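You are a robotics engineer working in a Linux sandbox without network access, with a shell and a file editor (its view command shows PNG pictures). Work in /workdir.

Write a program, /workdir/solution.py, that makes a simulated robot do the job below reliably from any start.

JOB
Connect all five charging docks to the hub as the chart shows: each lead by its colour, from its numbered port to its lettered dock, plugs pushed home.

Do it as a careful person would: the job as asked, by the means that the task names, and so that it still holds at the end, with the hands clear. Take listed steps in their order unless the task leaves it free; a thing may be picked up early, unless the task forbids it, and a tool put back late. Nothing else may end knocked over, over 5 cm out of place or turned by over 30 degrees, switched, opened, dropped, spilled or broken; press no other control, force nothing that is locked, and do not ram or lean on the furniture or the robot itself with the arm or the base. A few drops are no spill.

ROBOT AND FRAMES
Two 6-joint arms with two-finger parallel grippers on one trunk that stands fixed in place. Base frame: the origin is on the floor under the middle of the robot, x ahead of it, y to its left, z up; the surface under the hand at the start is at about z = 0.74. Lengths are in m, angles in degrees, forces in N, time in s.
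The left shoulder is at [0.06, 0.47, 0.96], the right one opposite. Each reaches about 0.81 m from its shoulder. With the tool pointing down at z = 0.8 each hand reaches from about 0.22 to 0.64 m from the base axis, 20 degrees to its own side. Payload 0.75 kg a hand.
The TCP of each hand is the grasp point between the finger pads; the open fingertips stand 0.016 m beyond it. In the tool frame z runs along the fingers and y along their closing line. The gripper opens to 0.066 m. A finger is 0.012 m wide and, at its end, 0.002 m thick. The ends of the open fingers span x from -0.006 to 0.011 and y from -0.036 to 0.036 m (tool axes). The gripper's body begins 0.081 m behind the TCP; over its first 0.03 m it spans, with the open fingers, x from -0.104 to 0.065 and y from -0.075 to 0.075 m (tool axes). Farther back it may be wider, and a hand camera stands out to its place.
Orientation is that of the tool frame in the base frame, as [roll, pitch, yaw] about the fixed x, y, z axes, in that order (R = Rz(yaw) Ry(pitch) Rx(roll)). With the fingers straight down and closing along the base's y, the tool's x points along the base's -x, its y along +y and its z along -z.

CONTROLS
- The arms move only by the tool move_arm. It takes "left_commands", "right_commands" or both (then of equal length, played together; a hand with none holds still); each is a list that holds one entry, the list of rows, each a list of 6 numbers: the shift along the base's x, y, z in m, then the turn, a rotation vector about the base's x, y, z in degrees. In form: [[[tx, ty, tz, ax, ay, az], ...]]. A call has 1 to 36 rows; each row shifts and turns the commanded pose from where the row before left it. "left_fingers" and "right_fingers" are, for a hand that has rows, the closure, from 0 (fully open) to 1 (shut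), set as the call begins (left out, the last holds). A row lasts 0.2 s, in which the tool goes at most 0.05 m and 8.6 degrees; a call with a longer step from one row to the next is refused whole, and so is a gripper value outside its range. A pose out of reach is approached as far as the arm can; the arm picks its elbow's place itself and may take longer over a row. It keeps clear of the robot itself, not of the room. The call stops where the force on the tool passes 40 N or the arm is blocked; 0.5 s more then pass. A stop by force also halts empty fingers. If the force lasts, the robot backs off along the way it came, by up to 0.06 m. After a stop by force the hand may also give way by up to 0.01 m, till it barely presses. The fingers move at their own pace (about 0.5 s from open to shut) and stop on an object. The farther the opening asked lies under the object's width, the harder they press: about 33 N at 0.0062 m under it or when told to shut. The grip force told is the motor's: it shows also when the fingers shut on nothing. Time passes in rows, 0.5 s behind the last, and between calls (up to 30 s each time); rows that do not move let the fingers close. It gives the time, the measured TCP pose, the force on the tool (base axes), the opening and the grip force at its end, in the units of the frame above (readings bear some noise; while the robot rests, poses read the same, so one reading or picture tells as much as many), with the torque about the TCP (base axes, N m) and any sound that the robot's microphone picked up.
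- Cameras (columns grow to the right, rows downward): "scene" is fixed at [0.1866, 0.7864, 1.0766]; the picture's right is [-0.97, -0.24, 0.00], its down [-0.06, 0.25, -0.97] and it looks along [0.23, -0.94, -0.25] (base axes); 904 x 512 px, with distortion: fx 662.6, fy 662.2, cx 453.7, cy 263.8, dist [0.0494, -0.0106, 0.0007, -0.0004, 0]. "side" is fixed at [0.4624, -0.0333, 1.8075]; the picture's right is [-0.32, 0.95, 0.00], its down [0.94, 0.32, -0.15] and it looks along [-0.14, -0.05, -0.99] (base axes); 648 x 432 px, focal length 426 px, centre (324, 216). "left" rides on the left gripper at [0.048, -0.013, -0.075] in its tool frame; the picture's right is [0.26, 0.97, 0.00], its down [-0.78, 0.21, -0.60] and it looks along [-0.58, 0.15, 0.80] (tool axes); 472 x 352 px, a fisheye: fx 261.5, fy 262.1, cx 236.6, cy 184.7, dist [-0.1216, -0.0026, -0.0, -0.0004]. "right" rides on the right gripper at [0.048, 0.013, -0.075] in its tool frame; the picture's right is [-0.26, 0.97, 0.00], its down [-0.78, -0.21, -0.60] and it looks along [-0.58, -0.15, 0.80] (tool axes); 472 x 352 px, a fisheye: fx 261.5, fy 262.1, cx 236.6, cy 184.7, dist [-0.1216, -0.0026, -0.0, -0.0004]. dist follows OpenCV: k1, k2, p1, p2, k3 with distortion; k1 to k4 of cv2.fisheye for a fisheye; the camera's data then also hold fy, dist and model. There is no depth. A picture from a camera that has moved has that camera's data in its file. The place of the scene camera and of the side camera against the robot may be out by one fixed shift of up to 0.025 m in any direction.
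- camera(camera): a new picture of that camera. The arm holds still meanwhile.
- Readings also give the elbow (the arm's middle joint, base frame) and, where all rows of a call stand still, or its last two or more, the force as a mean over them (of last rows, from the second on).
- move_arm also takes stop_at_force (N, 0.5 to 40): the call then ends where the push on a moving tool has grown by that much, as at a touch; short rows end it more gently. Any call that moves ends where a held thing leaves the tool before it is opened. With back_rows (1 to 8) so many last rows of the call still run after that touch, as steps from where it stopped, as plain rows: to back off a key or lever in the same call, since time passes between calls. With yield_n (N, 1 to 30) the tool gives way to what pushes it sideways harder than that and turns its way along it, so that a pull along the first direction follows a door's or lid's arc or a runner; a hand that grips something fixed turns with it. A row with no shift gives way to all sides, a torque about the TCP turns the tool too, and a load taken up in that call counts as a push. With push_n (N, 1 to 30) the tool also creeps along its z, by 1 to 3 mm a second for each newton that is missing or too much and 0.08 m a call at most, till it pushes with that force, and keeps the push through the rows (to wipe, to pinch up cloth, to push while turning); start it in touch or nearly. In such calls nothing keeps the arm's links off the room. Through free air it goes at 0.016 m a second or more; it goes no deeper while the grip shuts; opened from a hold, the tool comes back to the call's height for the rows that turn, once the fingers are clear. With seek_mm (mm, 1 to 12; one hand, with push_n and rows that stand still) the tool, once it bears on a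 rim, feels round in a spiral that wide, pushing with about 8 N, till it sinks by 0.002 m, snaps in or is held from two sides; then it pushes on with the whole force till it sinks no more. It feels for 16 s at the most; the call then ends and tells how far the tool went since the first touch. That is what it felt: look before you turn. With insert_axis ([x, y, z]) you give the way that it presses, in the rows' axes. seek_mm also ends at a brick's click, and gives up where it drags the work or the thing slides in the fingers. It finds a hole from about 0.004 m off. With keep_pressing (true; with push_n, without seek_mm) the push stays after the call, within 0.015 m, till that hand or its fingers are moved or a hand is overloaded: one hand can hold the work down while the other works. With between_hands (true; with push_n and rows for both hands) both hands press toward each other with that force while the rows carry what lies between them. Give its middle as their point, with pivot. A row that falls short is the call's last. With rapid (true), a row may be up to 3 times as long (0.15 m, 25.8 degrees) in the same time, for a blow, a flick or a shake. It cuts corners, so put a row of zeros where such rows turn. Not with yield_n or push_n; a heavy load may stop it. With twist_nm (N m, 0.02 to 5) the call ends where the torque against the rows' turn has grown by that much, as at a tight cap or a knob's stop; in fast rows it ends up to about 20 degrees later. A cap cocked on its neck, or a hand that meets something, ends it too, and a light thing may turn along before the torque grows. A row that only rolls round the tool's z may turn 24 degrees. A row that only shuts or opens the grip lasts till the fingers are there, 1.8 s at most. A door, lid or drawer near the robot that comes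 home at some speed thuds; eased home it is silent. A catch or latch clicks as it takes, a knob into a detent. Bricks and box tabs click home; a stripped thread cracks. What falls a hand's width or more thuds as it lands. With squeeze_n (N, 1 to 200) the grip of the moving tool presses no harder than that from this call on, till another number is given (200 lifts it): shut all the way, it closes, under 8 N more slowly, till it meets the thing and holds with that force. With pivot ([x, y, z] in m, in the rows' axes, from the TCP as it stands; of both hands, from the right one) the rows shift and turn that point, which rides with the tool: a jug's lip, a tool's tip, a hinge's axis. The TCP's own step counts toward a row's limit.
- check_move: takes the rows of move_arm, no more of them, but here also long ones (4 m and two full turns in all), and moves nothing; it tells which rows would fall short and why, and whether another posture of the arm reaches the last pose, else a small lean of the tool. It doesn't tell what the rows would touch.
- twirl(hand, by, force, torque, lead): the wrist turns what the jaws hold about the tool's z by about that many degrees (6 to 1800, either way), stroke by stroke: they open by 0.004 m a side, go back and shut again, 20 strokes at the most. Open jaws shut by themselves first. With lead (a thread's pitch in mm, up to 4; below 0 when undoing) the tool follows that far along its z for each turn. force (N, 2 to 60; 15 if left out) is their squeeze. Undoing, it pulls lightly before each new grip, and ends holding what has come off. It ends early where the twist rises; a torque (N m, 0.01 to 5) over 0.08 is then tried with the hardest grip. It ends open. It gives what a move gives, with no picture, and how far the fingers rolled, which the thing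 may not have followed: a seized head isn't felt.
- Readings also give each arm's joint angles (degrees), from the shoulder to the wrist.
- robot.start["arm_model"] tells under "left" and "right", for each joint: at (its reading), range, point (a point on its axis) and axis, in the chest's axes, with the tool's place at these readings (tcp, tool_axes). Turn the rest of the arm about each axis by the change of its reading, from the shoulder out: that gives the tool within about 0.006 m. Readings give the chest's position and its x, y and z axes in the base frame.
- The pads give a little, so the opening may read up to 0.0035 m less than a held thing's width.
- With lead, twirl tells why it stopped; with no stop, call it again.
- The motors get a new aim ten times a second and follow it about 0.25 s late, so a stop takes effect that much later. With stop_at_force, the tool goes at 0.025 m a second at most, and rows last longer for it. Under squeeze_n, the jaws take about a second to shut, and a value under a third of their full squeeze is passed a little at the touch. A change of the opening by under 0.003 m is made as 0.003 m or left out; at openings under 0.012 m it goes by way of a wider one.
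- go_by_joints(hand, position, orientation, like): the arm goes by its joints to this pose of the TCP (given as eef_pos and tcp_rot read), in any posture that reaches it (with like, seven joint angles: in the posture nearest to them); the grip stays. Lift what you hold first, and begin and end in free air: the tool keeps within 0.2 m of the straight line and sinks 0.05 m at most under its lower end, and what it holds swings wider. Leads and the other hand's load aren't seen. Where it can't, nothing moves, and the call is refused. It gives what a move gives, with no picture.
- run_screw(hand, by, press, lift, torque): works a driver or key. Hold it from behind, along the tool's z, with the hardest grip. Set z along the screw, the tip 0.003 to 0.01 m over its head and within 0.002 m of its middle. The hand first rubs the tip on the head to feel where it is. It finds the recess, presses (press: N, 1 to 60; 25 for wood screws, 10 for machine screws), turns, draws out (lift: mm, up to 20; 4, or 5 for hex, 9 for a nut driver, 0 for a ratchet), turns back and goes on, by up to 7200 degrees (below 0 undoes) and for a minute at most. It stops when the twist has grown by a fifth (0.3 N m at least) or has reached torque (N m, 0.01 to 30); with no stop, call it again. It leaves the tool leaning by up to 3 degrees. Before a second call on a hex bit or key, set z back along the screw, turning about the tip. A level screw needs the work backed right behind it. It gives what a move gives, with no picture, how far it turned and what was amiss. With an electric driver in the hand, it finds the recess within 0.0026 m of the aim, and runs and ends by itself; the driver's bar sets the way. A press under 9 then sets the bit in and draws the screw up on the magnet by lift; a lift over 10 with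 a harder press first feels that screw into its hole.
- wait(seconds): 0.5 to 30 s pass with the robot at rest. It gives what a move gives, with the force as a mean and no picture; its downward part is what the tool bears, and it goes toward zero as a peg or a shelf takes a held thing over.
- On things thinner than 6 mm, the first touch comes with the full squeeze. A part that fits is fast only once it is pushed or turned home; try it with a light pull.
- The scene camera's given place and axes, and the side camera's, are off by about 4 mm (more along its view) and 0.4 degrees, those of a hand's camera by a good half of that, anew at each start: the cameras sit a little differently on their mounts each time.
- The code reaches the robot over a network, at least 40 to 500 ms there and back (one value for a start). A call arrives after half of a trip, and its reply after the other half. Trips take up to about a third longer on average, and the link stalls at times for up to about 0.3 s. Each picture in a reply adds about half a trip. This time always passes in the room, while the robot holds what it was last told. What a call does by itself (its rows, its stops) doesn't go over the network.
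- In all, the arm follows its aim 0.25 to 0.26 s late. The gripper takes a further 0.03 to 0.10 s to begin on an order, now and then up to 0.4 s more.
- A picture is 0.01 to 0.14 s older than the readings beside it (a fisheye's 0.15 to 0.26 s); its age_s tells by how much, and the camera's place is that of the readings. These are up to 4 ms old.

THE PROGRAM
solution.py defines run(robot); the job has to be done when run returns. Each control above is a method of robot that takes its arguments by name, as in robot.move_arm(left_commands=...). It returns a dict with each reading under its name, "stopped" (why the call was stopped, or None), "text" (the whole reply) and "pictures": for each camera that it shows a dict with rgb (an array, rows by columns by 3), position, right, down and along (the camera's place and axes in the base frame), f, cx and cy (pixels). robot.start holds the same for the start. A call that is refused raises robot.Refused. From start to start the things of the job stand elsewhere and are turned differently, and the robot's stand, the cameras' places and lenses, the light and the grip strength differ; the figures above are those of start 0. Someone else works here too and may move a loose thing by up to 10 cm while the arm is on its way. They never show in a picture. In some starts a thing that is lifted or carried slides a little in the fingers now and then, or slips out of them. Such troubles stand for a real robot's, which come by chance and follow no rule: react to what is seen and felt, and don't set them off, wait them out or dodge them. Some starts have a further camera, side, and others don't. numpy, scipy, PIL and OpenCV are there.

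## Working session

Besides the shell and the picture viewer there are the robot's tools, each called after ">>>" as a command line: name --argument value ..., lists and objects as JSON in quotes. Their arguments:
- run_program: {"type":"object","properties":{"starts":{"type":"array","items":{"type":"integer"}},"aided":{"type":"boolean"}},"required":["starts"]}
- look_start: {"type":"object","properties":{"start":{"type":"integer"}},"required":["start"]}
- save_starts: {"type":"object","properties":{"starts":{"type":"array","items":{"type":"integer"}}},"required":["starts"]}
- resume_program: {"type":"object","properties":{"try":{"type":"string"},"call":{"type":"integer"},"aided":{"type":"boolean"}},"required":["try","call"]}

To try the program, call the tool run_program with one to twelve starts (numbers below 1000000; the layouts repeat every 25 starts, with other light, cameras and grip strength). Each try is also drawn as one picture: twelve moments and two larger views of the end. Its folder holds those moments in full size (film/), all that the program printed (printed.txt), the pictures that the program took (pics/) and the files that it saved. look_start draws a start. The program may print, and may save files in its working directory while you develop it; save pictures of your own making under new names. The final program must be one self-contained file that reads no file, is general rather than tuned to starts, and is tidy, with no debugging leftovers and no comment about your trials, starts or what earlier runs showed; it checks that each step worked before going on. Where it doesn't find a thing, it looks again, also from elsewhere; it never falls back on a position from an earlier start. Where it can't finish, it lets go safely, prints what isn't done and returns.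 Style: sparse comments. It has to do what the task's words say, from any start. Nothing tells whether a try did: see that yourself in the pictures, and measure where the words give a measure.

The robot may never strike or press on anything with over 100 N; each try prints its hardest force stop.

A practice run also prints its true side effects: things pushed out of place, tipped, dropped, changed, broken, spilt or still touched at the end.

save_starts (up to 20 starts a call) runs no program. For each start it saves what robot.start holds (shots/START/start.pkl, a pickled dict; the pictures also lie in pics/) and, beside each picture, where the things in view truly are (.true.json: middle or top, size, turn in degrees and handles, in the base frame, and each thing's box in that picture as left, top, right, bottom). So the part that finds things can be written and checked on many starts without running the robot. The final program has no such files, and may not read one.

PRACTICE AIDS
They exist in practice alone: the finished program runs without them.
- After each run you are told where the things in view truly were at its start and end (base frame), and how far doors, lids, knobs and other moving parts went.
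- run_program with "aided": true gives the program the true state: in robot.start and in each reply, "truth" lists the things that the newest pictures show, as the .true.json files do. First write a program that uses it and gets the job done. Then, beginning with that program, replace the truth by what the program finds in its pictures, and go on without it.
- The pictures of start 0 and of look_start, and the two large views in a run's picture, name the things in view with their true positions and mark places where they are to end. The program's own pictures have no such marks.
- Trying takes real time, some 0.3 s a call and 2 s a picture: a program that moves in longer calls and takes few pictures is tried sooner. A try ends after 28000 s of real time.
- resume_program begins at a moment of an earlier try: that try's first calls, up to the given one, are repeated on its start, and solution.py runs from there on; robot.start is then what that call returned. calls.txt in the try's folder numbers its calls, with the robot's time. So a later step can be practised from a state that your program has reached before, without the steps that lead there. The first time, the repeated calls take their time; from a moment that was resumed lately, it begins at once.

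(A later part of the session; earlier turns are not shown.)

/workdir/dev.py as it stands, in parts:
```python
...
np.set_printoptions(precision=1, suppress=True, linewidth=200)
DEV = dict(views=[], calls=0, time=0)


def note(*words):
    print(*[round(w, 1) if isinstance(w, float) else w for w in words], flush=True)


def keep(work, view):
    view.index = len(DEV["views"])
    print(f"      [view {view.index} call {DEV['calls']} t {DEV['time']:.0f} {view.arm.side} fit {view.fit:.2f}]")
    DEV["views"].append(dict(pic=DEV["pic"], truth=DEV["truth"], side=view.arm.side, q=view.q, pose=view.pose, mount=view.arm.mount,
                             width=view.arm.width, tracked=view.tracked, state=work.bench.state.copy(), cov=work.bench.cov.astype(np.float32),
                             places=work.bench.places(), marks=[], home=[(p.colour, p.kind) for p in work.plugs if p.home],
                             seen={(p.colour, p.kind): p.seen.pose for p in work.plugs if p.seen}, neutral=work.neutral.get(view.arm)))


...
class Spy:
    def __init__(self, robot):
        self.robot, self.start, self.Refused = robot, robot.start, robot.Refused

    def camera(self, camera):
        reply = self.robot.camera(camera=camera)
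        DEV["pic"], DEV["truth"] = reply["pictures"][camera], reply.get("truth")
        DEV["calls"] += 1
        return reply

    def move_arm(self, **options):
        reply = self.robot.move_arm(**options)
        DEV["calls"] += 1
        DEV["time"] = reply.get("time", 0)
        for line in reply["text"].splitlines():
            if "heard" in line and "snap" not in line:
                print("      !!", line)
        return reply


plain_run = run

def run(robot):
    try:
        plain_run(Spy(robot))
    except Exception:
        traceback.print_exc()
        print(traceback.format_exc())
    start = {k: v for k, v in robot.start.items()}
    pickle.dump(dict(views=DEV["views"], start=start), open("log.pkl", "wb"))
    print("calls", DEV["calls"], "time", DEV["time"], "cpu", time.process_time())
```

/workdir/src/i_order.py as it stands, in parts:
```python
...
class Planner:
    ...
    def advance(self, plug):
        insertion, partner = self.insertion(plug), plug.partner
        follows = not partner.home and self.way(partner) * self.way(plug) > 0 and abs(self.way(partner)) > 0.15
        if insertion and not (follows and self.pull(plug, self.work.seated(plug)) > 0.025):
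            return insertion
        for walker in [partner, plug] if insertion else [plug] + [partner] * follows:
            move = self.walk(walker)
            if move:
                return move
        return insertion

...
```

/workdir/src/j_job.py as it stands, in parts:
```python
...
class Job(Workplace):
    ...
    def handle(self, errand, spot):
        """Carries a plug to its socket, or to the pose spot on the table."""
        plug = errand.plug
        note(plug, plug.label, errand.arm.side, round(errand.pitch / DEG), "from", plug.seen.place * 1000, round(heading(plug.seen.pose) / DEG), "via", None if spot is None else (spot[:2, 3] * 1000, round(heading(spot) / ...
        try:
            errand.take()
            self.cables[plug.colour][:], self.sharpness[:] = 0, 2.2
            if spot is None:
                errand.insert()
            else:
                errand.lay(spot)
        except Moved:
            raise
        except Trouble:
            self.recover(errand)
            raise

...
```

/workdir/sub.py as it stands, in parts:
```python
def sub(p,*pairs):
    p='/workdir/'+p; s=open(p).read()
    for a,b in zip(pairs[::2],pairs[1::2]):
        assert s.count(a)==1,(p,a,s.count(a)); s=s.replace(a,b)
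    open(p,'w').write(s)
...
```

```bash
cd /workdir; cat src/g_place.py src/h_hand.py
```

```text
# ---------------------------------------------------------------- what is where

class Plug:
    def __init__(self, colour, kind):
        self.colour, self.kind, self.shape = colour, kind, SHAPES[kind]
        self.partner = self.part = self.offset = self.label = self.seen = self.last = None
        self.home, self.doubted, self.failures, self.asides = False, False, 0, 0

    def __str__(self):
        return f"the {self.colour} lead's {self.kind} plug"


def hull_points(corners, count):
    """Points along all lines between the corners."""
    shares = np.linspace(0, 1, count)[:, None]
    return np.concatenate([a + shares * (b - a) for k, a in enumerate(corners) for b in corners[:k]])


class Workplace:
    """Keeps track of the hub, the docks, the plugs and the cables, and moves the arms between them."""
    CRUISE = 0.825
    BODY = np.mgrid[-104:66:13, -75:76:12.5, -81:-112:-30].reshape(3, -1).T * MM

    def __init__(self, robot):
        self.arms = [Arm(robot, side) for side in ("left", "right")]
        self.bench = Bench(self.arms)
        self.plugs = [Plug(colour, kind) for colour in TINTS for kind in SHAPES]
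        for index, plug in enumerate(self.plugs):
            plug.partner = self.plugs[index ^ 1]
        self.cables = {colour: np.zeros(Plan.GRID.shape[:2], np.float32) for colour in TINTS}
        self.sharpness = np.full(Plan.GRID.shape[:2], 2.2, np.float32)
        self.neutral, self.unseen, self.parked = {}, set(self.arms), set()

    def socket(self, plug):
        return self.bench.places()[plug.part] + plug.offset

    def seated(self, plug, depth=None):
        """The plug's pose when it is home, or with its tip that deep in its socket."""
        return frame(self.socket(plug) + (plug.shape.travel if depth is None else depth) * X - plug.shape.tip)

    def pose_of(self, plug):
        """Where a plug is, or else where it most likely is."""
        if plug.home:
            return self.seated(plug)
        known = [pose for pose in (plug.last, plug.partner.last) if pose is not None]
        return known[0] if known else self.seated(plug, -0.1)

    def standing(self):
        return self.bench.bodies() + [transform(self.seated(plug), body) for plug in self.plugs if plug.home
                                      for body in plug.shape.bodies]

    def clearance(self, tool, width, plugs=True):
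        """The hand's distance from the hub, the docks, the plugs in them and the chart behind."""
        points = np.concatenate([transform(tool, self.BODY)] + [hull_points(side, 8) for side in fingers(tool, width)[:2]])
        bodies = self.standing() if plugs else self.bench.bodies()
        outside = [np.maximum(np.maximum(body.min(0) - points, points - body.max(0)), 0) for body in bodies]
        return min(np.linalg.norm(outside, axis=2).min(), self.bench.front() + 0.11 - points[:, 0].max())

    def leeway(self, arm, *poses):
        """How easily the arm truly takes these poses, up to 1; below 0 it cannot."""
        if max(arm.chain.stretch(pose) for pose in poses) > Chain.REACH + 0.03:
            return -1
        return min([arm.chain.leeway(self.bench.reading_for(arm, pose), arm.rest) for pose in poses] + [1])

    def move(self, arm, *poses, **options):
        self.parked.discard(arm)
        arm.move(*[self.bench.reading_for(arm, pose) for pose in poses], **options)

    def creep(self, arm, pose, rows=2, free=True):
        arm.creep(self.bench.reading_for(arm, pose), rows, free)

    def travel(self, arm, pose, opening=None):
        """Goes to a pose over everything that lies on the table, with the other arm out of the way."""
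        for other in self.arms:
            if other is not arm and other not in self.parked:
                self.park(other)
        self.fly(arm, pose, opening)

    def fly(self, arm, pose, opening=None):
        now, way = self.bench.true(arm), []
        change = twist(now, pose)
        if np.linalg.norm(change[:2]) > 0.03 or np.linalg.norm(change[3:]) > 15 * DEG:
            way = [shifted(end, (min(0, self.bench.front() - 0.06 - end[0, 3]) if self.bench.parts else 0, 0,
                                 max(0, self.CRUISE - end[2, 3]))) for end in (now, pose)]
            ends = np.array([np.r_[end[:3, 3], arm.chain.winding(end)] for end in way])
            stages = np.linspace(*ends, int(abs(ends[1, 3] - ends[0, 3]) / (100 * DEG)) * 2 + 2)[1:-1]
            way[1:1] = [tool_pose(stage[:3], stage[3], 10 * DEG) for stage in stages]
            way = [end for end in way if min(np.linalg.norm(twist(end, other)[:3]) for other in (now, pose)) > 3 * MM]
        self.move(arm, *way, pose, opening=opening, still=1)

    def park(self, arm):
        self.fly(arm, tool_pose((0.33, 0.38 * arm.sign, 0.98), 0, 5 * DEG), Arm.OPEN)
        self.parked.add(arm)

    def look(self, arm, held=None):
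        """A picture that corrects the hand's pose; held is what hides part of it, in the tool's frame."""
        view = arm.view()
        self.bench.advance(view)
        free = view.free
        if held:
            view.free = free * ~view.cover([transform(self.bench.true(arm), body) for body in held], 3)
        if not self.bench.parts:
            self.bench.find_hub(view)
        else:
            self.bench.track(view, tries=4000 if arm in self.unseen else 1000)
        if view.tracked:
            self.unseen.discard(arm)
        view.free = free
        keep(self, view)  # dev
        return view

    def chart_table(self, view):
        """Notes the cables and the loose plugs that a view shows, and gives its plan."""
        plan = Plan(view, self.bench.front(), self.standing())
        if plan.neutral is not None:
            self.neutral[view.arm] = plan.neutral
        clear = plan.valid & (plan.detail > self.sharpness)
        self.sharpness[clear] = np.minimum(plan.detail[clear], 3.2)
        for colour, layer in plan.colours.items():
            self.cables[colour][clear] = layer[clear]
            self.note_plugs(plan, colour)
        return plan

    def note_plugs(self, plan, colour):
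        loose = [plug for plug in self.plugs if plug.colour == colour and not plug.home]
        known = [new for new in (plan.plugs(colour) if loose else []) if not self.in_socket(new, plan.view)]
        for old in [plug.seen for plug in loose if plug.seen]:
            same = [new for new in known if np.linalg.norm(new.place - old.place) < 0.02]
            if same and same[0].trust < 0.7 * old.trust and not plan.overlooks(old):
                known[known.index(same[0])] = old
            elif not same and not plan.overlooks(old):
                known.append(Sighting(colour, old.kind, old.pose, old.score, 0.97 * old.detail))
        for plug in loose:
            plug.seen = None
        for sighting in sorted(known, key=lambda s: -s.trust)[:len(loose)]:
            plug = min((plug for plug in loose if not plug.seen), key=lambda plug: plug.kind != sighting.kind)
            plug.seen, plug.last = sighting, sighting.pose

    def in_socket(self, sighting, view):
        """Whether what seems to lie on the table is a plug that is home."""
        sight = unit(sighting.place - view.eye)
        return any(np.linalg.norm(np.cross(self.seated(plug)[:3, 3] - view.eye, sight)) < 0.02
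                   for plug in self.plugs if plug.home and plug.colour == sighting.colour)

    def scan(self, arm, pose=None, opening=None):
        if pose is not None:
            self.travel(arm, pose, opening)
        plan = self.chart_table(self.look(arm))
        for plug in self.plugs:
            if plug.home and plan.view.tracked and self.colouring(plan.view, plug) < 0.25:
                plug.doubted = True
        return plan

    def colouring(self, view, plug):
        """How much of its colour shows where a plug is when home; 1 if that place is not in plain sight."""
        top = transform(self.seated(plug), np.mgrid[-12:9:2, -3:4:3, 3:4].reshape(3, -1).T * MM)
        if np.linalg.norm(top[0] - view.eye) > 0.2 or not view.shows(top).all():
            return 1
        return likeness(sample(view.rgb, view.project(top)), self.neutral[view.arm], plug.colour).mean()

    def gap(self, view, plug):
        """How far a plug stands out from being home; None if it does not show at its socket."""
        spread = [3 * MM, 0.7 * MM, 0.5 * MM, 1 * DEG, 1.5 * DEG, 1.5 * DEG]
        fits = [fit_plug(view, self.neutral[view.arm], plug.colour, plug.kind, shifted(self.seated(plug), -out * MM * X),
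                         spread, reaches=(4, 3, 2, 2)) for out in (0, 3.5, 7)]
        pose, share = max(fits, key=lambda fit: fit[1])
        note("  gap", plug.colour, plug.kind, f"share {share:.2f} colour {self.colouring(view, plug):.2f}", (pose - self.seated(plug))[:3, 3] * 1000)  # dev
        mark(view, plug, pose)  # dev
        return self.seated(plug)[0, 3] - pose[0, 3] if share > 0.35 else None

    def clutter(self, colour, lying, half=20):
        """Square millimetres of a lead on a lying plug or where the fingers come down beside it."""
        points = transform(lying, np.mgrid[-12:13, -half:half + 1, :1].reshape(3, -1).T * MM)
        return float(sample(self.cables[colour], Plan.cells(points)).sum())

    def survey(self):
        """Finds the hub and the docks, reads their labels and the chart, and gives each plug its socket."""
        for arm in self.arms:
            self.park(arm)
            arm.mount = fit_mount(arm.picture(), arm.nominal)
        labels, chart = {}, None
        for ahead, aside, rise in ((0, 0, 0), (0.03, 0.06, -0.03), (-0.02, -0.05, 0.02), (0.05, 0.12, -0.05)):
            for arm in self.arms:
                for x, y, z, pitch in ((0.33, 0.06, 0.93, 35), (0.38, 0.05, 0.95, 70), (0.31, 0.05, 0.93, 20),
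                                       (0.33, 0.22, 0.93, 25), (0.33, 0.38, 0.93, 20)):
                    if pitch > 60 and (chart or not self.bench.parts):
                        continue
                    self.travel(arm, tool_pose((x + ahead, (y + aside) * arm.sign, z + rise), 0, pitch * DEG))
                    view = self.look(arm)
                    if pitch > 60:
                        chart = read_chart(view, self.bench.front() + 0.135)
                    elif view.tracked:
                        self.bench.find_docks(view)
                        self.note_labels(view, labels)
                    if pitch < 60 and arm not in self.unseen:
                        self.chart_table(view)
            sockets = self.name_sockets(labels)
            if chart and sockets:
                for plug in self.plugs:
                    plug.label = chart[plug.colour][plug.kind == Dock.KIND]
                    plug.part, plug.offset = sockets[plug.label]
                return
        raise Trouble("the hub, the docks and the chart could not all be made out")

    def note_labels(self, view, labels):
        for index, (part, place) in enumerate(zip(self.bench.parts, self.bench.places())):
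            for number, socket in enumerate(part.SOCKETS):
                labels.setdefault((index, number), []).extend(label_scores(view, part, place + socket))

    def name_sockets(self, labels):
        """For each label its part and the socket's place on that; None while that is in doubt."""
        sockets = {}
        for part in (Hub, Dock):
            keys = [key for key, seen in labels.items() if seen and self.bench.parts[key[0]] is part]
            if len(keys) < len(part.LABELS):
                return None
            names = assignment(np.array([np.average([s for s, _ in labels[key]], 0, [w for _, w in labels[key]]) for key in keys]))
            if names is None:
                return None
            sockets.update({part.LABELS[name]: (index, part.SOCKETS[number]) for (index, number), name in zip(keys, names)})
        return sockets


# ---------------------------------------------------------------- handling one plug

PAD = np.array([3.5, 0, 10]) * MM
PITCHES = np.radians([22, 28, 34, 15, 40, 8, 0, 46]).tolist()


def grasp_pose(shape, lying, pitch):
    """The tool's pose with the pads on the middle of a lying plug and the fingertips on the table."""
    pad, corner = transform(tool_pose((0, 0, 0), 0, pitch), [PAD, TIP_NEAR * MM])
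    return lying @ tool_pose((-pad[0], 0, -corner[2] - shape.lift), 0, pitch)


def backed(tool, back, up):
    yaw = facing(tool)
    return shifted(tool, (-back * np.cos(yaw), -back * np.sin(yaw), up))


def easiest(errands, ease):
    """The errand that is easiest both to take up and by the given measure; None if none can be done."""
    rated = [(min(errand.ease, ease(errand)), errand) for errand in errands]
    rated = [(value - abs(errand.pitch - PITCHES[0]), errand) for value, errand in rated if value > 0.1]
    return max(rated, key=lambda pair: pair[0])[1] if rated else None


class Errand:
    """One arm takes one plug from the table, and plugs it in or lays it down elsewhere."""
    HOVER = 0.025, 0.06
    MARGIN, TIGHT_MARGIN = 15 * MM, 9 * MM

    def __init__(self, work, arm, plug, pitch):
        self.work, self.arm, self.plug, self.pitch = work, arm, plug, pitch
        self.bench, self.shape = work.bench, plug.shape
        self.origin = self.taken = self.grasp = None
        self.ease = 1

    def ease_at(self, lying, berth=2.5 * MM):
        """The arm's leeway for taking the plug up there; -1 if the hand has no room."""
        tool = grasp_pose(self.shape, lying, self.pitch)
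        leeway = self.work.leeway(self.arm, tool, backed(tool, *self.HOVER))
        poses = [backed(tool, back, up) for back, up in ((0, 0), (0, 0.02), self.HOVER) if leeway > -0.3]
        return leeway if all(self.work.clearance(pose, self.shape.width + self.TIGHT_MARGIN) > berth for pose in poses) else -1

    def ease_in(self):
        deep, home, back = (grasp_pose(self.shape, self.work.seated(self.plug, depth), self.pitch) for depth in (0.012, None, -0.03))
        return self.work.leeway(self.arm, deep, back) + 0.1 if self.work.clearance(home, self.shape.width, False) > 3 * MM else -1

    def clutter(self, lying):
        return sum(self.work.clutter(colour, lying) for colour in TINTS if colour != self.plug.colour)

    def opening(self, lying):
        partner = self.plug.partner.seen
        cramped = (self.clutter(lying) > 10 or partner and np.linalg.norm(partner.place - lying[:3, 3]) < 0.04
                   or self.work.clearance(grasp_pose(self.shape, lying, self.pitch), self.shape.width + self.MARGIN) < 3 * MM)
        return self.shape.width + (self.TIGHT_MARGIN if cramped else self.MARGIN)

    def locate(self, lying, back, up):
        """Looks at the lying plug from above the fingers' place on it, and gives its pose."""
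        if self.ease_at(lying, 0.5 * MM) < -0.2:
            raise Moved(f"{self.plug} has to be taken another way")
        before = self.plug.seen
        plan = self.work.scan(self.arm, backed(grasp_pose(self.shape, lying, self.pitch), back, up), self.opening(lying))
        seen = self.plug.seen
        if not seen or np.linalg.norm(seen.place - before.place) > 0.025:
            raise Moved(f"{self.plug} is not where it was")
        if seen.pose is before.pose:
            self.plug.seen = None
            raise Moved(f"{self.plug} does not show from close by")
        fits = [fit_plug(plan.view, plan.neutral, self.plug.colour, self.plug.kind,
                         self.shape.lying(*seen.place[:2], heading(seen.pose), roll * DEG),
                         [3 * MM, 3 * MM, 1.5 * MM, (2 + abs(roll) / 3) * DEG, 2 * DEG, 6 * DEG])
                for roll in ((0, -25, 25) if self.plug.kind == "flat" else (0,))]
        pose, share = max(fits, key=lambda fit: fit[1] + 0.1 * (fit is fits[0]))
        roll = 0 if pose is fits[0][0] else np.arcsin(pose[2, 1])
        note("  locate", seen.kind, f"score {seen.score:.2f} det {seen.detail:.1f} share {share:.2f} clutter {self.clutter(pose):.0f}", pose[:3, 3] * 1000, heading(pose) / DEG, "roll", roll / DEG, "moved", (pose[:3, 3] - before.place) * 1000)  # dev
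        mark(plan.view, self.plug, pose)  # dev
        return self.shape.lying(*pose[:2, 3], heading(pose), roll) if share > 0.4 else seen.pose

    def take(self):
        expected = self.clutter(self.plug.seen.pose)
        lying = self.locate(self.plug.seen.pose, *self.HOVER)
        if self.clutter(lying) > expected + 40:
            raise Moved(f"another lead lies by {self.plug}")
        lying = self.locate(lying, 0, 0.018)
        tool = grasp_pose(self.shape, lying, self.pitch)
        tool = shifted(tool, abs(tool[2, 1]) * (self.arm.width - 0.8 * self.shape.width) / 2 * Z)
        self.work.move(self.arm, shifted(tool, 7 * MM * Z), step=0.008)
        self.work.creep(self.arm, shifted(tool, -1.5 * MM * Z), 3, free=False)
        note("  down", twist(tool, self.bench.true(self.arm))[:3] * 1000, self.arm.force)  # dev
        if self.bench.true(self.arm)[2, 3] - tool[2, 3] > 4.5 * MM:
            raise Trouble(f"the fingers have come down on something beside {self.plug}")
        if self.arm.force[2] > 9:
            self.work.creep(self.arm, shifted(self.bench.true(self.arm), 0.5 * MM * Z), 1, free=False)
            note("  eased", twist(tool, self.bench.true(self.arm))[:3] * 1000, self.arm.force)  # dev
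        self.close_on(lying)
        self.origin, self.plug.seen = lying, None
        self.work.move(self.arm, backed(tool, 0.004, 0.012), backed(tool, 0.02, 0.045), step=0.02, still=1)
        self.inspect()

    def close_on(self, lying):
        tool, ahead = self.bench.true(self.arm), lying[:3, 0]
        ideal = grasp_pose(self.shape, np.eye(4), np.arcsin(tool[:3, 2] @ ahead))
        along = (lying[:3, 3] - tool[:3, 3]) @ ahead + ideal[0, 3]
        self.taken = self.grasp = inverse(ideal) @ frame(along * X)
        self.arm.grip(0)
        if not self.holds():
            self.grasp = None
            raise Trouble(f"the grip on {self.plug} is not right ({self.arm.width / MM:.1f} mm)")

    def holds(self):
        return abs(self.arm.width - (self.shape.width - 1.2 * MM)) < 1.4 * MM

    def inspect(self):
        """Finds by a picture how the plug sits between the fingers."""
        if not self.holds():
            raise Trouble(f"{self.plug} has slipped from the fingers")
        view = self.work.look(self.arm, [transform(self.grasp, body) for body in self.shape.bodies + [self.shape.stub]])
        tool = self.bench.true(self.arm)
        view.free[view.cover([transform(tool @ self.grasp, self.shape.rear)], 4)] = 1

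        def fit(start, spread, reaches):
            return fit_plug(view, self.work.neutral[self.arm], self.plug.colour, self.plug.kind, tool @ self.taken,
                            np.multiply(spread, [MM] * 3 + [DEG] * 3), tool @ start, reaches)

        pose, share = fit(self.grasp, (1.5, 0.3, 0.4, 1, 1.2, 1), (5, 3, 2, 2))
        if share < 0.6:
            starts = [self.grasp @ frame((x * MM, 0, z * MM)) for x in (-4, 0, 4) for z in (-3, 0, 3)]
            slid, better = max((fit(start, (4, 0.4, 3, 1, 8, 1.5), (7, 5, 3, 2, 2)) for start in starts), key=lambda f: f[1])
            note("  wide", f"{share:.2f} {better:.2f}", twist(np.eye(4), inverse(tool @ self.taken) @ slid) / ([MM] * 3 + [DEG] * 3))  # dev
            if better > share + 0.15:
                pose, share, self.taken = slid, better, inverse(tool) @ slid
        note("  inspect", f"share {share:.2f}", twist(np.eye(4), inverse(tool @ self.taken) @ pose) / ([MM] * 3 + [DEG] * 3), f"w {self.arm.width * 1000:.1f}")  # dev
        mark(view, self.plug, pose)  # dev
        if share < 0.25:
            raise Trouble(f"{self.plug} does not show between the fingers")
        self.grasp = inverse(tool) @ pose

    def tool_for(self, pose):
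        """The tool's pose that gives the held plug this place and direction."""
        tool = pose @ inverse(self.grasp)
        if self.plug.kind == "round":
            tool = pose @ frame(turn=rot(-np.arcsin(tool[2, 1]) * X)) @ inverse(self.grasp)
        return tool

    def tip(self, q=None):
        """Where the held plug's tip is from the mouth of its socket."""
        tool = self.bench.tool(self.arm, self.arm.q if q is None else q)[0]
        return transform(tool @ self.grasp, self.shape.tip) - self.work.socket(self.plug)

    def at(self, depth, aside):
        return self.tool_for(shifted(self.work.seated(self.plug, depth), aside * (0, 1, 1)))

    def approach(self, depth, aside):
        """A pose on the way in, which slants so that the shoulder keeps turning."""
        return self.at(depth, aside + 0.2 * (depth + 2 * MM) * self.arm.sign * Y)

    def next_aim(self, touches):
        """The likeliest place of the socket, given where the tip has met the housing and where it has entered."""
        grid = np.mgrid[:1, -6:6.1:0.25, -6:6.1:0.25].reshape(3, -1).T * MM
        belief = (1 + ((grid[:, 1:] / (1.0 * MM, 1.2 * MM)) ** 2).sum(1) / 4) ** -3
        for q, entered in touches:
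            near = ramp(np.linalg.norm((grid - self.tip(q))[:, 1:] / (1.2, 1), axis=1), 1.4 * MM, 0.6 * MM)
            belief *= 0.1 + near if entered else 1.07 - near
        return grid[blur(belief.reshape(49, 49), 3).argmax()]

    def push_in(self, aside, entered=False):
        """Presses ahead, lightly at first and firmly once the tip has entered; tells whether it has."""
        depths, self.arm.snapped = [], False
        for push in (4, 12, 17, 21, 24, 27, 30, 32, 32):
            tip = self.tip()
            pose, ahead = (self.bench.reading_for(self.arm, self.at(tip[0] + on, tip if entered else aside)) for on in (0, 5 * MM))
            self.arm.press(pose, push * unit(ahead[:3, 3] - pose[:3, 3]))
            note("    push", push, self.tip() * 1000, self.arm.force, "SNAP" * self.arm.snapped, self.arm.stopped or "")  # dev
            depths.append(self.tip()[0])
            advance = depths[-1] - depths[0]
            entered = entered or self.arm.snapped or advance > 0.8 * MM or (push > 4 and depths[-1] > 3 * MM)
            if self.arm.snapped or not self.holds() or depths[-1] > self.shape.travel + 6 * MM:
                break
            if not entered and (push > 12 or push == 12 and advance < 0.3 * MM):
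                break
        return entered

    def insert(self):
        touches, aside = [], np.zeros(3)
        stretched = ramp(self.arm.chain.stretch(self.at(0, aside)), 0.53, 0.56)
        lead = np.array([0, 0.9 * stretched * self.arm.sign, 0.5]) * MM
        self.work.travel(self.arm, self.approach(-0.028, 3 * MM * Z))
        self.inspect()
        for _ in range(10):
            self.work.move(self.arm, self.approach(-0.012, aside + lead), step=0.008, still=1)
            self.inspect()
            aside = self.next_aim(touches)
            for depth in (-8, -4):
                self.work.creep(self.arm, self.approach(depth * MM, aside + lead))
            note("   aim", aside * 1000, "tip", self.tip() * 1000, "lead", lead * 1000, stretched)  # dev
            self.work.creep(self.arm, self.approach(2 * MM, aside + lead), 3, free=False)
            note("   touch", self.tip() * 1000)  # dev
            touch, miss = self.arm.q, (self.tip() - aside) * (0, 1, 1)
            entered = self.push_in(aside + lead / 2)
            if self.arm.snapped:
                return self.finish()
            touches.append((self.arm.q if entered else touch, entered))
            lead = np.clip(lead - 0.35 * np.clip(miss, -2 * MM, 2 * MM), -2.5 * MM, 2.5 * MM)
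            here, aside = self.tip(), self.next_aim(touches)
            self.work.move(self.arm, self.at(-0.004, here), self.approach(-0.022, aside), step=0.012, free=False)
        raise Trouble(f"{self.plug} does not go into its socket")

    def finish(self):
        """Eases off, lets go and looks whether the plug has stayed home."""
        self.work.creep(self.arm, self.bench.true(self.arm), free=False)
        note("   home", self.tip() * 1000, self.arm.force)  # dev
        self.plug.home = True
        self.let_go(self.TIGHT_MARGIN)
        gap = self.work.gap(self.work.scan(self.arm).view, self.plug)
        self.plug.doubted = gap is None or gap > 2.2 * MM

    def push_home(self, gap):
        """Takes hold of a plug that stands out of its socket and presses it in."""
        standing = shifted(self.work.seated(self.plug), -gap * X)
        tool = grasp_pose(self.shape, standing, self.pitch)
        self.work.move(self.arm, backed(tool, 0.004, 0.016), opening=self.shape.width + self.TIGHT_MARGIN)
        self.work.move(self.arm, backed(tool, 0.002, 0.005), step=0.008)
        self.work.creep(self.arm, tool, free=False)
        self.close_on(standing)
        self.push_in(self.tip(), entered=True)
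        self.finish()

    def let_go(self, margin):
        self.arm.grip(self.shape.width + margin)
        self.grasp, tool = None, self.bench.true(self.arm)
        self.work.move(self.arm, backed(tool, 0.004, 0.016), backed(tool, 0.02, 0.05), step=0.015, still=1, free=False)

    def lay(self, lying):
        self.work.travel(self.arm, shifted(self.tool_for(lying), 0.03 * Z))
        self.work.look(self.arm, [transform(self.grasp, body) for body in self.shape.bodies + [self.shape.stub]])
        if not self.holds():
            raise Trouble(f"{self.plug} has slipped from the fingers")
        tool = self.tool_for(lying)
        lowest = min(transform(tool, TIP_NEAR * MM)[2], lying[2, 3] - self.shape.lift)
        self.work.move(self.arm, shifted(tool, (TABLE + 0.5 * MM - lowest) * Z), step=0.012, free=False)
        self.let_go(self.MARGIN)
        self.plug.last = lying
        self.work.scan(self.arm)
```

```bash
cd /workdir; cat src/e_plugs.py; cat lib.py; cat sub.py
```

```text
# ---------------------------------------------------------------- plugs

# Tints as log(red / green), log(blue / green), against the table's.
TINTS = {"red": (1.18, -0.17), "yellow": (0.31, -1.35), "green": (-0.72, -0.52), "blue": (-0.39, 0.53),
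         "white": (0.09, -0.1)}


def turned(*rings):
    """A body of revolution about x, from (x, radius) in mm."""
    angles = np.arange(20) * 18 * DEG
    return np.array([(x, r * np.cos(a), r * np.sin(a)) for x, r in rings for a in angles]) * MM


class Shape:
    """A plug, from the middle of its grip; its tip points along x."""

    def __init__(self, grip, tip, width, height):
        self.grip, self.tip, self.width, self.lift = grip, X * tip * MM, width * MM, height * MM / 2
        self.bodies = [grip, turned((-14, 3.95), (-23, 2.85))]
        self.stub = turned((-23, 2), (-38, 2))
        self.rear = np.minimum(grip, (-8 * MM, 1, 1))
        self.travel = (tip - 14.4) * MM

    def lying(self, x, y, yaw, roll=0.0):
        return frame((x, y, TABLE + self.lift + 0.4 * self.width * abs(np.sin(roll))), rot(yaw * Z) @ rot(roll * X))


ROUNDING = 1.5 * unit(np.array([step for step in np.ndindex(3, 3, 3) if step != (1, 1, 1)]) - 1.0)
SHAPES = {"flat": Shape((box((-12.3, -6.8, -3.15), (12.3, 6.8, 3.15))[:, None] + ROUNDING).reshape(-1, 3) * MM, 21.4, 17, 10),
          "round": Shape(turned((-14.2, 5.1), (-13.5, 5.8), (-8, 6.2), (8, 6.2), (13.5, 5.8), (14.2, 5.1)), 20.2, 12, 12)}


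def tint(rgb, neutral):
    level = np.log((rgb + 5) / (neutral + 5))
    return level[..., ::2] - level[..., 1:2]


def likeness(rgb, neutral, colour):
    """How surely, from 0 to 1, pixels have a lead's colour."""
    shade, wanted = tint(rgb, neutral), np.array(TINTS[colour], np.float32)
    share, size = shade @ wanted / (wanted @ wanted), np.linalg.norm(shade, axis=-1)
    lit = ramp(rgb.max(-1) / neutral.max(-1), 0.2, 0.32)
    if colour == "white":
        return ramp(share, 0.2, 0.55) * ramp(size, 0.42, 0.3) * ramp(rgb[..., 1] / neutral[..., 1], 0.33, 0.45)
    return ramp(share, 0.22, 0.5) * ramp(share * np.linalg.norm(wanted) / (size + 1e-6), 0.82, 0.92) * lit


class Sighting:
    def __init__(self, colour, kind, pose, score, detail):
        self.colour, self.kind, self.pose, self.score, self.detail = colour, kind, pose, score, detail

    @property
    def place(self):
        return self.pose[:3, 3]

    @property
    def trust(self):
        return (self.score - 0.45) * min(self.detail, 5)


class Plan:
    """A view of the table before the row, redrawn from above at the height of lying plugs, a millimetre to a pixel."""
    CORNER = np.array([0.15, -0.62, TABLE + 5.5 * MM])
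    GRID = np.moveaxis(np.mgrid[:450, :1240, :1][..., 0], 0, -1) * MM + CORNER

    def __init__(self, view, front, standing):
        self.view = view
        uv = view.project(self.GRID)
        rgb = sample(view.rgb, uv)
        distance = np.linalg.norm(self.GRID - view.eye, axis=-1)
        self.detail = np.float32((view.eye[2] - TABLE) ** 0.5 / distance ** 1.5)
        self.valid = sample(view.free * ~view.cover(standing, 1), uv) > 0.99
        self.valid &= (self.detail > 1.5) & (view.eye[2] - TABLE > 0.25 * distance) & (self.GRID[..., 0] < front + 0.01)
        bare = rgb[self.valid & (self.GRID[..., 0] > 0.24) & (np.abs(self.GRID[..., 1]) < 0.45)]
        self.neutral = np.median(bare[::7], axis=0) if len(bare) > 1500 else None
        self.colours = {colour: np.zeros(self.valid.shape, np.float32) for colour in TINTS}
        if self.neutral is None:
            self.valid[:] = False
            return
        around = np.float32(cv2.medianBlur(np.where(self.valid[..., None], rgb, self.neutral).astype(np.uint8), 61))
        for colour, layer in self.colours.items():
            layer[self.valid] = likeness(rgb[self.valid], around[self.valid] if colour == "white" else self.neutral, colour)
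        fringes = cv2.dilate(np.maximum(self.colours["red"], self.colours["yellow"]), np.ones((7, 7)))
        lighter = rgb[..., 0] / (around[..., 0] + 1) + 0.3 * ramp(self.detail, 3, 4.2)
        self.colours["white"] *= ramp(lighter, 0.88, 1.08) * ramp(fringes, 0.5, 0.1)

    @classmethod
    def cells(cls, points):
        return (np.asarray(points)[..., 1::-1] - cls.CORNER[1::-1]) / MM

    def at(self, layer, points):
        return sample(np.float32(layer), self.cells(points))

    def overlooks(self, sighting):
        """Whether a plug would show here at least as well as it did."""
        ring = transform(sighting.pose, box((-36, -12, 0), (20, 12, 0)) * MM)
        return self.at(self.valid, ring).min() > 0.99 and self.at(self.detail, sighting.place) > min(3.5, sighting.detail)

    def bridges(self, upper, lower):
        """Square millimetres in which the one lead interrupts the other, and so lies on it."""
        cells = np.argwhere(self.colours[upper] > 0.5)[:, ::-1]
        angles = np.arange(0, 180, 10) * DEG
        rays = np.c_[np.cos(angles), np.sin(angles)][:, None] * np.arange(3, 17, 1.5)[:, None]
        flanks = [sample(self.colours[lower], cells[:, None, None] + side * rays).max(2) for side in (1, -1)]
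        return (np.minimum(*flanks) > 0.5).any(1).sum()

    def stencils(self, shape, pose, half, shaded):
        """Where a plug at this pose shows, with or without its shaded side, and a band round it."""
        whole, lit = np.zeros((2, 6 * half + 3, 6 * half + 3), np.uint8)
        for body in shape.bodies + [shape.stub]:
            rays = transform(pose, body) - self.view.eye
            hits = self.view.eye + rays * (self.CORNER[2] - self.view.eye[2]) / rays[:, 2:]
            corners = np.int32(3 * (self.cells(hits) - self.cells(pose[:3, 3]) + half) + 1.5)
            cv2.fillConvexPoly(whole, cv2.convexHull(corners), 1)
            cv2.fillConvexPoly(lit, cv2.convexHull(corners[shaded | (body[:, 2] > 0.4 * body[:, 2].max())]), 1)
        band = cv2.dilate(whole, np.ones((37, 37))) - whole
        return [cv2.resize(np.float32(mask), (2 * half + 1,) * 2, interpolation=cv2.INTER_AREA) for mask in (lit, band)]

    def plugs(self, colour):
        """The plugs of a colour that lie in sight, surest first."""
        half, slack, layer, found = 46, 10, self.colours[colour], []
        hidden = np.max([~self.valid] + [other for other in self.colours.values() if other is not layer], axis=0)
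        evidence = np.pad(np.maximum(layer, 0.4 * hidden), half + slack, constant_values=0.4)
        thickness = blur(layer, 7) * (blur(layer, 3) > 0.7)
        cable = cv2.dilate(layer, np.ones((3, 3)))
        yaws = np.arange(0, 360, 4) * DEG
        rays = np.c_[np.cos(yaws), np.sin(yaws), 0 * yaws][:, None] * np.arange(16, 37)[:, None] * -MM
        for _ in range(5):
            row, column = np.unravel_index(thickness.argmax(), thickness.shape)
            if thickness[row, column] < 0.35:
                break
            cv2.circle(thickness, (int(column), int(row)), 20, 0, -1)
            window = evidence[row:, column:][:2 * (half + slack) + 1, :2 * (half + slack) + 1]

            def trial(kind, yaw):
                pose = SHAPES[kind].lying(*self.GRID[row, column, :2], yaw)
                lit, band = self.stencils(SHAPES[kind], pose, half, colour != "white")
                inside, outside = (cv2.matchTemplate(window, mask, cv2.TM_CCORR) for mask in (lit, band))
                scores = inside / (lit.sum() + outside)
                step = np.array(np.unravel_index(scores.argmax(), scores.shape)) - slack
                return Sighting(colour, kind, shifted(pose, np.r_[step, 0] * MM), scores.max(), self.detail[row, column])

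            tails = self.at(cable, self.GRID[row, column] + rays).mean(1)
            if tails.max() > 0.45:
                rough = [max((trial(kind, yaws[tails.argmax()] + turn * DEG) for turn in range(-24, 25, 8)),
                             key=lambda s: s.score) for kind in SHAPES]
                found.append(max((trial(s.kind, heading(s.pose) + turn * DEG) for s in rough for turn in (-3, 0, 3)),
                                 key=lambda s: s.score))
        found = sorted((s for s in found if s.score > 0.58), key=lambda s: -s.score)
        return [s for k, s in enumerate(found) if all(np.linalg.norm(s.place - t.place) > 16 * MM for t in found[:k])]


def contour(view, shape, pose):
    """Points on the plug's silhouette, with their tangents and outward directions."""
    bodies, pieces = [transform(pose, body) for body in shape.bodies + [shape.stub]], []
    for index, body in enumerate(bodies[:-1]):
        ring = view.outline(body)
        ring = np.vstack([ring, ring[:1]])
        way = np.r_[0, np.cumsum(np.linalg.norm(np.diff(view.project(ring), axis=0), axis=1))]
        marks = np.linspace(0, way[-1], int(np.clip(way[-1] / 3, 12, 60)), endpoint=False)
        points, ahead = (np.stack([np.interp(marks + k, way, ring[:, axis], period=way[-1]) for axis in range(3)], 1)
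                         for k in (0, 0.5))
        clear = view.free * ~view.cover(bodies[:index] + bodies[index + 1:], 2)
        sight = unit(points - view.eye)
        outward = sight - unit(body.mean(0) - view.eye)
        pieces.append(np.stack([points, unit(ahead - points), outward])[:, sample(clear, view.project(points)) > 0.99])
    return np.concatenate(pieces, 1)


def fit_plug(view, neutral, colour, kind, expected, spread, start=None, reaches=(7, 5, 3, 2, 2)):
    """Fits a plug's pose to its silhouette; spread is the doubt along and about its own axes.

    Gives the pose and the share of the silhouette that fits.
    """
    pose, prior, share = expected if start is None else start, np.diag(np.asarray(spread) ** -2.0), 0
    soft = 16 * np.sqrt(view.rgb)
    for reach in reaches:
        points, tangents, outward = contour(view, SHAPES[kind], pose)
        if len(points) < 12:
            return expected, 0
        uv, normal = view.normals(points, tangents, outward)
        steps, lines = across(uv, normal, reach)
        profile = sample(soft, lines).mean(0)
        own = likeness((profile / 16) ** 2, neutral, colour)
        beyond = 1 - np.roll(own, -9, 1)
        if colour == "white":
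            beyond = np.maximum(beyond, 0.7 * ramp(np.roll(profile, 9, 1) / (np.roll(profile, -9, 1) + 1), 1.05, 1.2)[..., 0])
        change = 4 * np.linalg.norm(gaussian_filter1d(profile, 2.5, axis=1, order=1), axis=2)
        offset, height = peak(steps, change * gaussian_filter1d(np.roll(own, 9, 1) * beyond, 3), reach)
        target, local = uv + offset[:, None] * normal, transform(inverse(pose), points)
        for _ in range(3):
            residual, gradient = view.misfit(transform(pose, local), target, normal)
            gradient = gradient @ pose[:3, :3]
            jacobian = np.c_[gradient, np.cross(local, gradient)]
            weight = np.minimum(height / 5, 1) ** 2 * robust(residual, 0.7 * reach)
            away = twist(np.eye(4), inverse(expected) @ pose)
            step = -np.linalg.solve((jacobian.T * weight) @ jacobian + prior, jacobian.T @ (weight * residual) + prior @ away)
            pose = pose @ twisted(np.eye(4), step)
        share = weight.mean()
    return pose, share
import pickle,time,sys,glob,re
for f in sorted(glob.glob('/workdir/src/[a-z]_*.py')): exec(compile(open(f).read(),f,'exec'))
np.set_printoptions(precision=1,suppress=True,linewidth=200)
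def note(*a): pass
def keep(*a): pass
def mark(*a): pass
class Rb: pass
OFF={0:-.05,1:-.05,16:-.05,23:-.05,9:-.1,10:.05,20:.05,12:.1,18:.1}
def load(run): return pickle.load(open(glob.glob(f'/workdir/runs/{run}*/log.pkl')[0] if not run[-1].isdigit() or '_' not in run else f'/workdir/runs/{run}/log.pkl','rb'))
def getview(d):
    v=View(d['pic'],d['mount']); v.free[v.cover(fingers(np.eye(4),d['width']),3)]=0; v.pose=d['pose']; v.tracked=d['tracked']; v.q=d['q']; return v
def draw(d,k=1.0,crop=None,txt='',marks=True):
    v=getview(d); im=cv2.resize(v.rgb[...,::-1],None,fx=k,fy=k,interpolation=cv2.INTER_CUBIC); im=(np.clip(im/255,0,1)**0.75*255).astype(np.uint8)
    for c,kind,pose in d['marks']*marks:
        for u in v.project(np.vstack([contour(v,SHAPES[kind],pose)[0],transform(pose,SHAPES[kind].tip)])): cv2.circle(im,((u+0.5)*k-0.5).round().astype(int),0 if k<2 else 1,(255,0,255),-1)
    if crop: im=im[int(crop[1]*k):int(crop[3]*k),int(crop[0]*k):int(crop[2]*k)]
    im=np.ascontiguousarray(im[::-1,::-1]); cv2.putText(im,str(txt),(4,16),0,0.55,(0,255,255),2); return im
def show(ims,n=3,name='b'):
    ims=list(ims); ims+= [ims[0]*0]*(-len(ims)%n)
    cv2.imwrite(f'/workdir/v/{name}.png',np.vstack([np.hstack(ims[k:k+n]) for k in range(0,len(ims),n)]))
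def plugtruth(d): return {tuple(t['name'].split()[:2]):t for t in d['truth'] or [] if 'plug' in t['name']}
def getplan(d):
    v=getview(d); pl=d['places']; st=[b+p for part,p in zip([Hub]+[Dock]*5,pl) for b in part.BODIES]; return Plan(v,pl[:,0].min(),st)
def sub(p,*pairs):
    p='/workdir/'+p; s=open(p).read()
    for a,b in zip(pairs[::2],pairs[1::2]):
        assert s.count(a)==1,(p,a,s.count(a)); s=s.replace(a,b)
    open(p,'w').write(s)
def between(p,a,b,new):
    p='/workdir/'+p; s=open(p).read(); i=s.index(a); j=s.index(b,i) if b else len(s); open(p,'w').write(s[:i]+new+s[j:])
```

```bash
cd /workdir; python3 - <<'E'
from sub import *
sub('src/i_order.py','[partner] * follows','[partner] * bool(follows)')
sub('src/j_job.py','''            self.cables[plug.colour][:], self.sharpness[:] = 0, 2.2
''','''            self.cables[plug.colour][:], self.sharpness[:] = 0, 2.2
            if spot is not None:
                self.layers[plug.colour] = max(self.layers.values()) + 1
''')
sub('dev.py','''def note(*words):
    print(*[round(w, 1) if isinstance(w, float) else w for w in words], flush=True)
''','''LOG = open("notes.txt", "w")
plain_print = print


def note(*words):
    plain_print(*[round(w, 1) if isinstance(w, float) else w for w in words], flush=True, file=LOG)


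def print(*words):
    note("##", *words)
    plain_print(f"{DEV['time']:.0f}", *words)


def overtime():
    return DEV["time"] > LIMIT


def overhead():
    try:
        rgb = DEV["robot"].camera(camera="side")["pictures"]["side"]["rgb"]
    except Exception:
        return
    DEV["calls"] += 1
    DEV["over"].append(rgb)
    note(f"      [over {len(DEV['over']) - 1}]")
''','DEV = dict(views=[], calls=0, time=0)','DEV = dict(views=[], calls=0, time=0, over=[])\nLIMIT = 1150',
'''    print(f"      [view''','''    note(f"      [view''',
'''        self.robot, self.start, self.Refused = robot, robot.start, robot.Refused
''','''        self.robot, self.start, self.Refused = robot, robot.start, robot.Refused
        DEV["robot"] = robot
''',
'''            if "heard" in line and "snap" not in line:
                print("      !!", line)
''','''            if "heard" in line and "snap" not in line:
                print("      !!", line)
        if reply.get("stopped"):
            side = "left" if "left_commands" in options else "right"
            note("      STOP", DEV["calls"], side, reply["stopped"], np.array(reply[side + "_eef_pos"]) * 1000, reply[side + "_joint angles"], reply[side + "_wrist_force"])
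''','dict(views=DEV["views"], start=start)','dict(views=DEV["views"], start=start, over=DEV["over"])')
E
python3 p1.py 2 3
```

```text
2 o 0 40 13s rr(36,11,-37) yf=L34 yr=R22 wf=R22 bf(40,-40,27) wr=R8 rf=L28 gr(30,28,-45) rr=L15 gr(32,2,-19) gf=L40 gr=R22 bf(32,-19,35) bf(32,-19,35) bf(32,-19,35) bf(32,-19,35) bf(32,-19,35) bf(32,-19,35) bf(32,-19,35) bf(32,-19,35) bf(32,-19,35) bf(32,-19,35) bf(32,-19,35) bf(32,-19,35) bf(32,-19,35) bf(32,-19,35) bf(32,-19,35) bf(32,-19,35) bf(32,-19,35) bf(32,-19,35) bf(32,-19,35) bf(32,-19,35) bf(32,-19,35) bf(32,-19,35) bf(32,-19,35) bf(32,-19,35) bf(32,-19,35) bf(32,-19,35) bf(32,-19,35) bf(32,-19,35)
3 o 0 20 9s wf=R22 bf(36,-40,31) wr=R15 rf(40,17,0) rr(28,-7,-27) yf=L28 yr(32,-17,-51) rr(28,4,-19) yr=R22 rf=L34 rr=L22 bf(32,-10,40) br(32,-16,0) bf=R22 br(32,16,47) br=L22 gf(32,35,41) gr(30,2,-26) gf=L40 gr=R22
```

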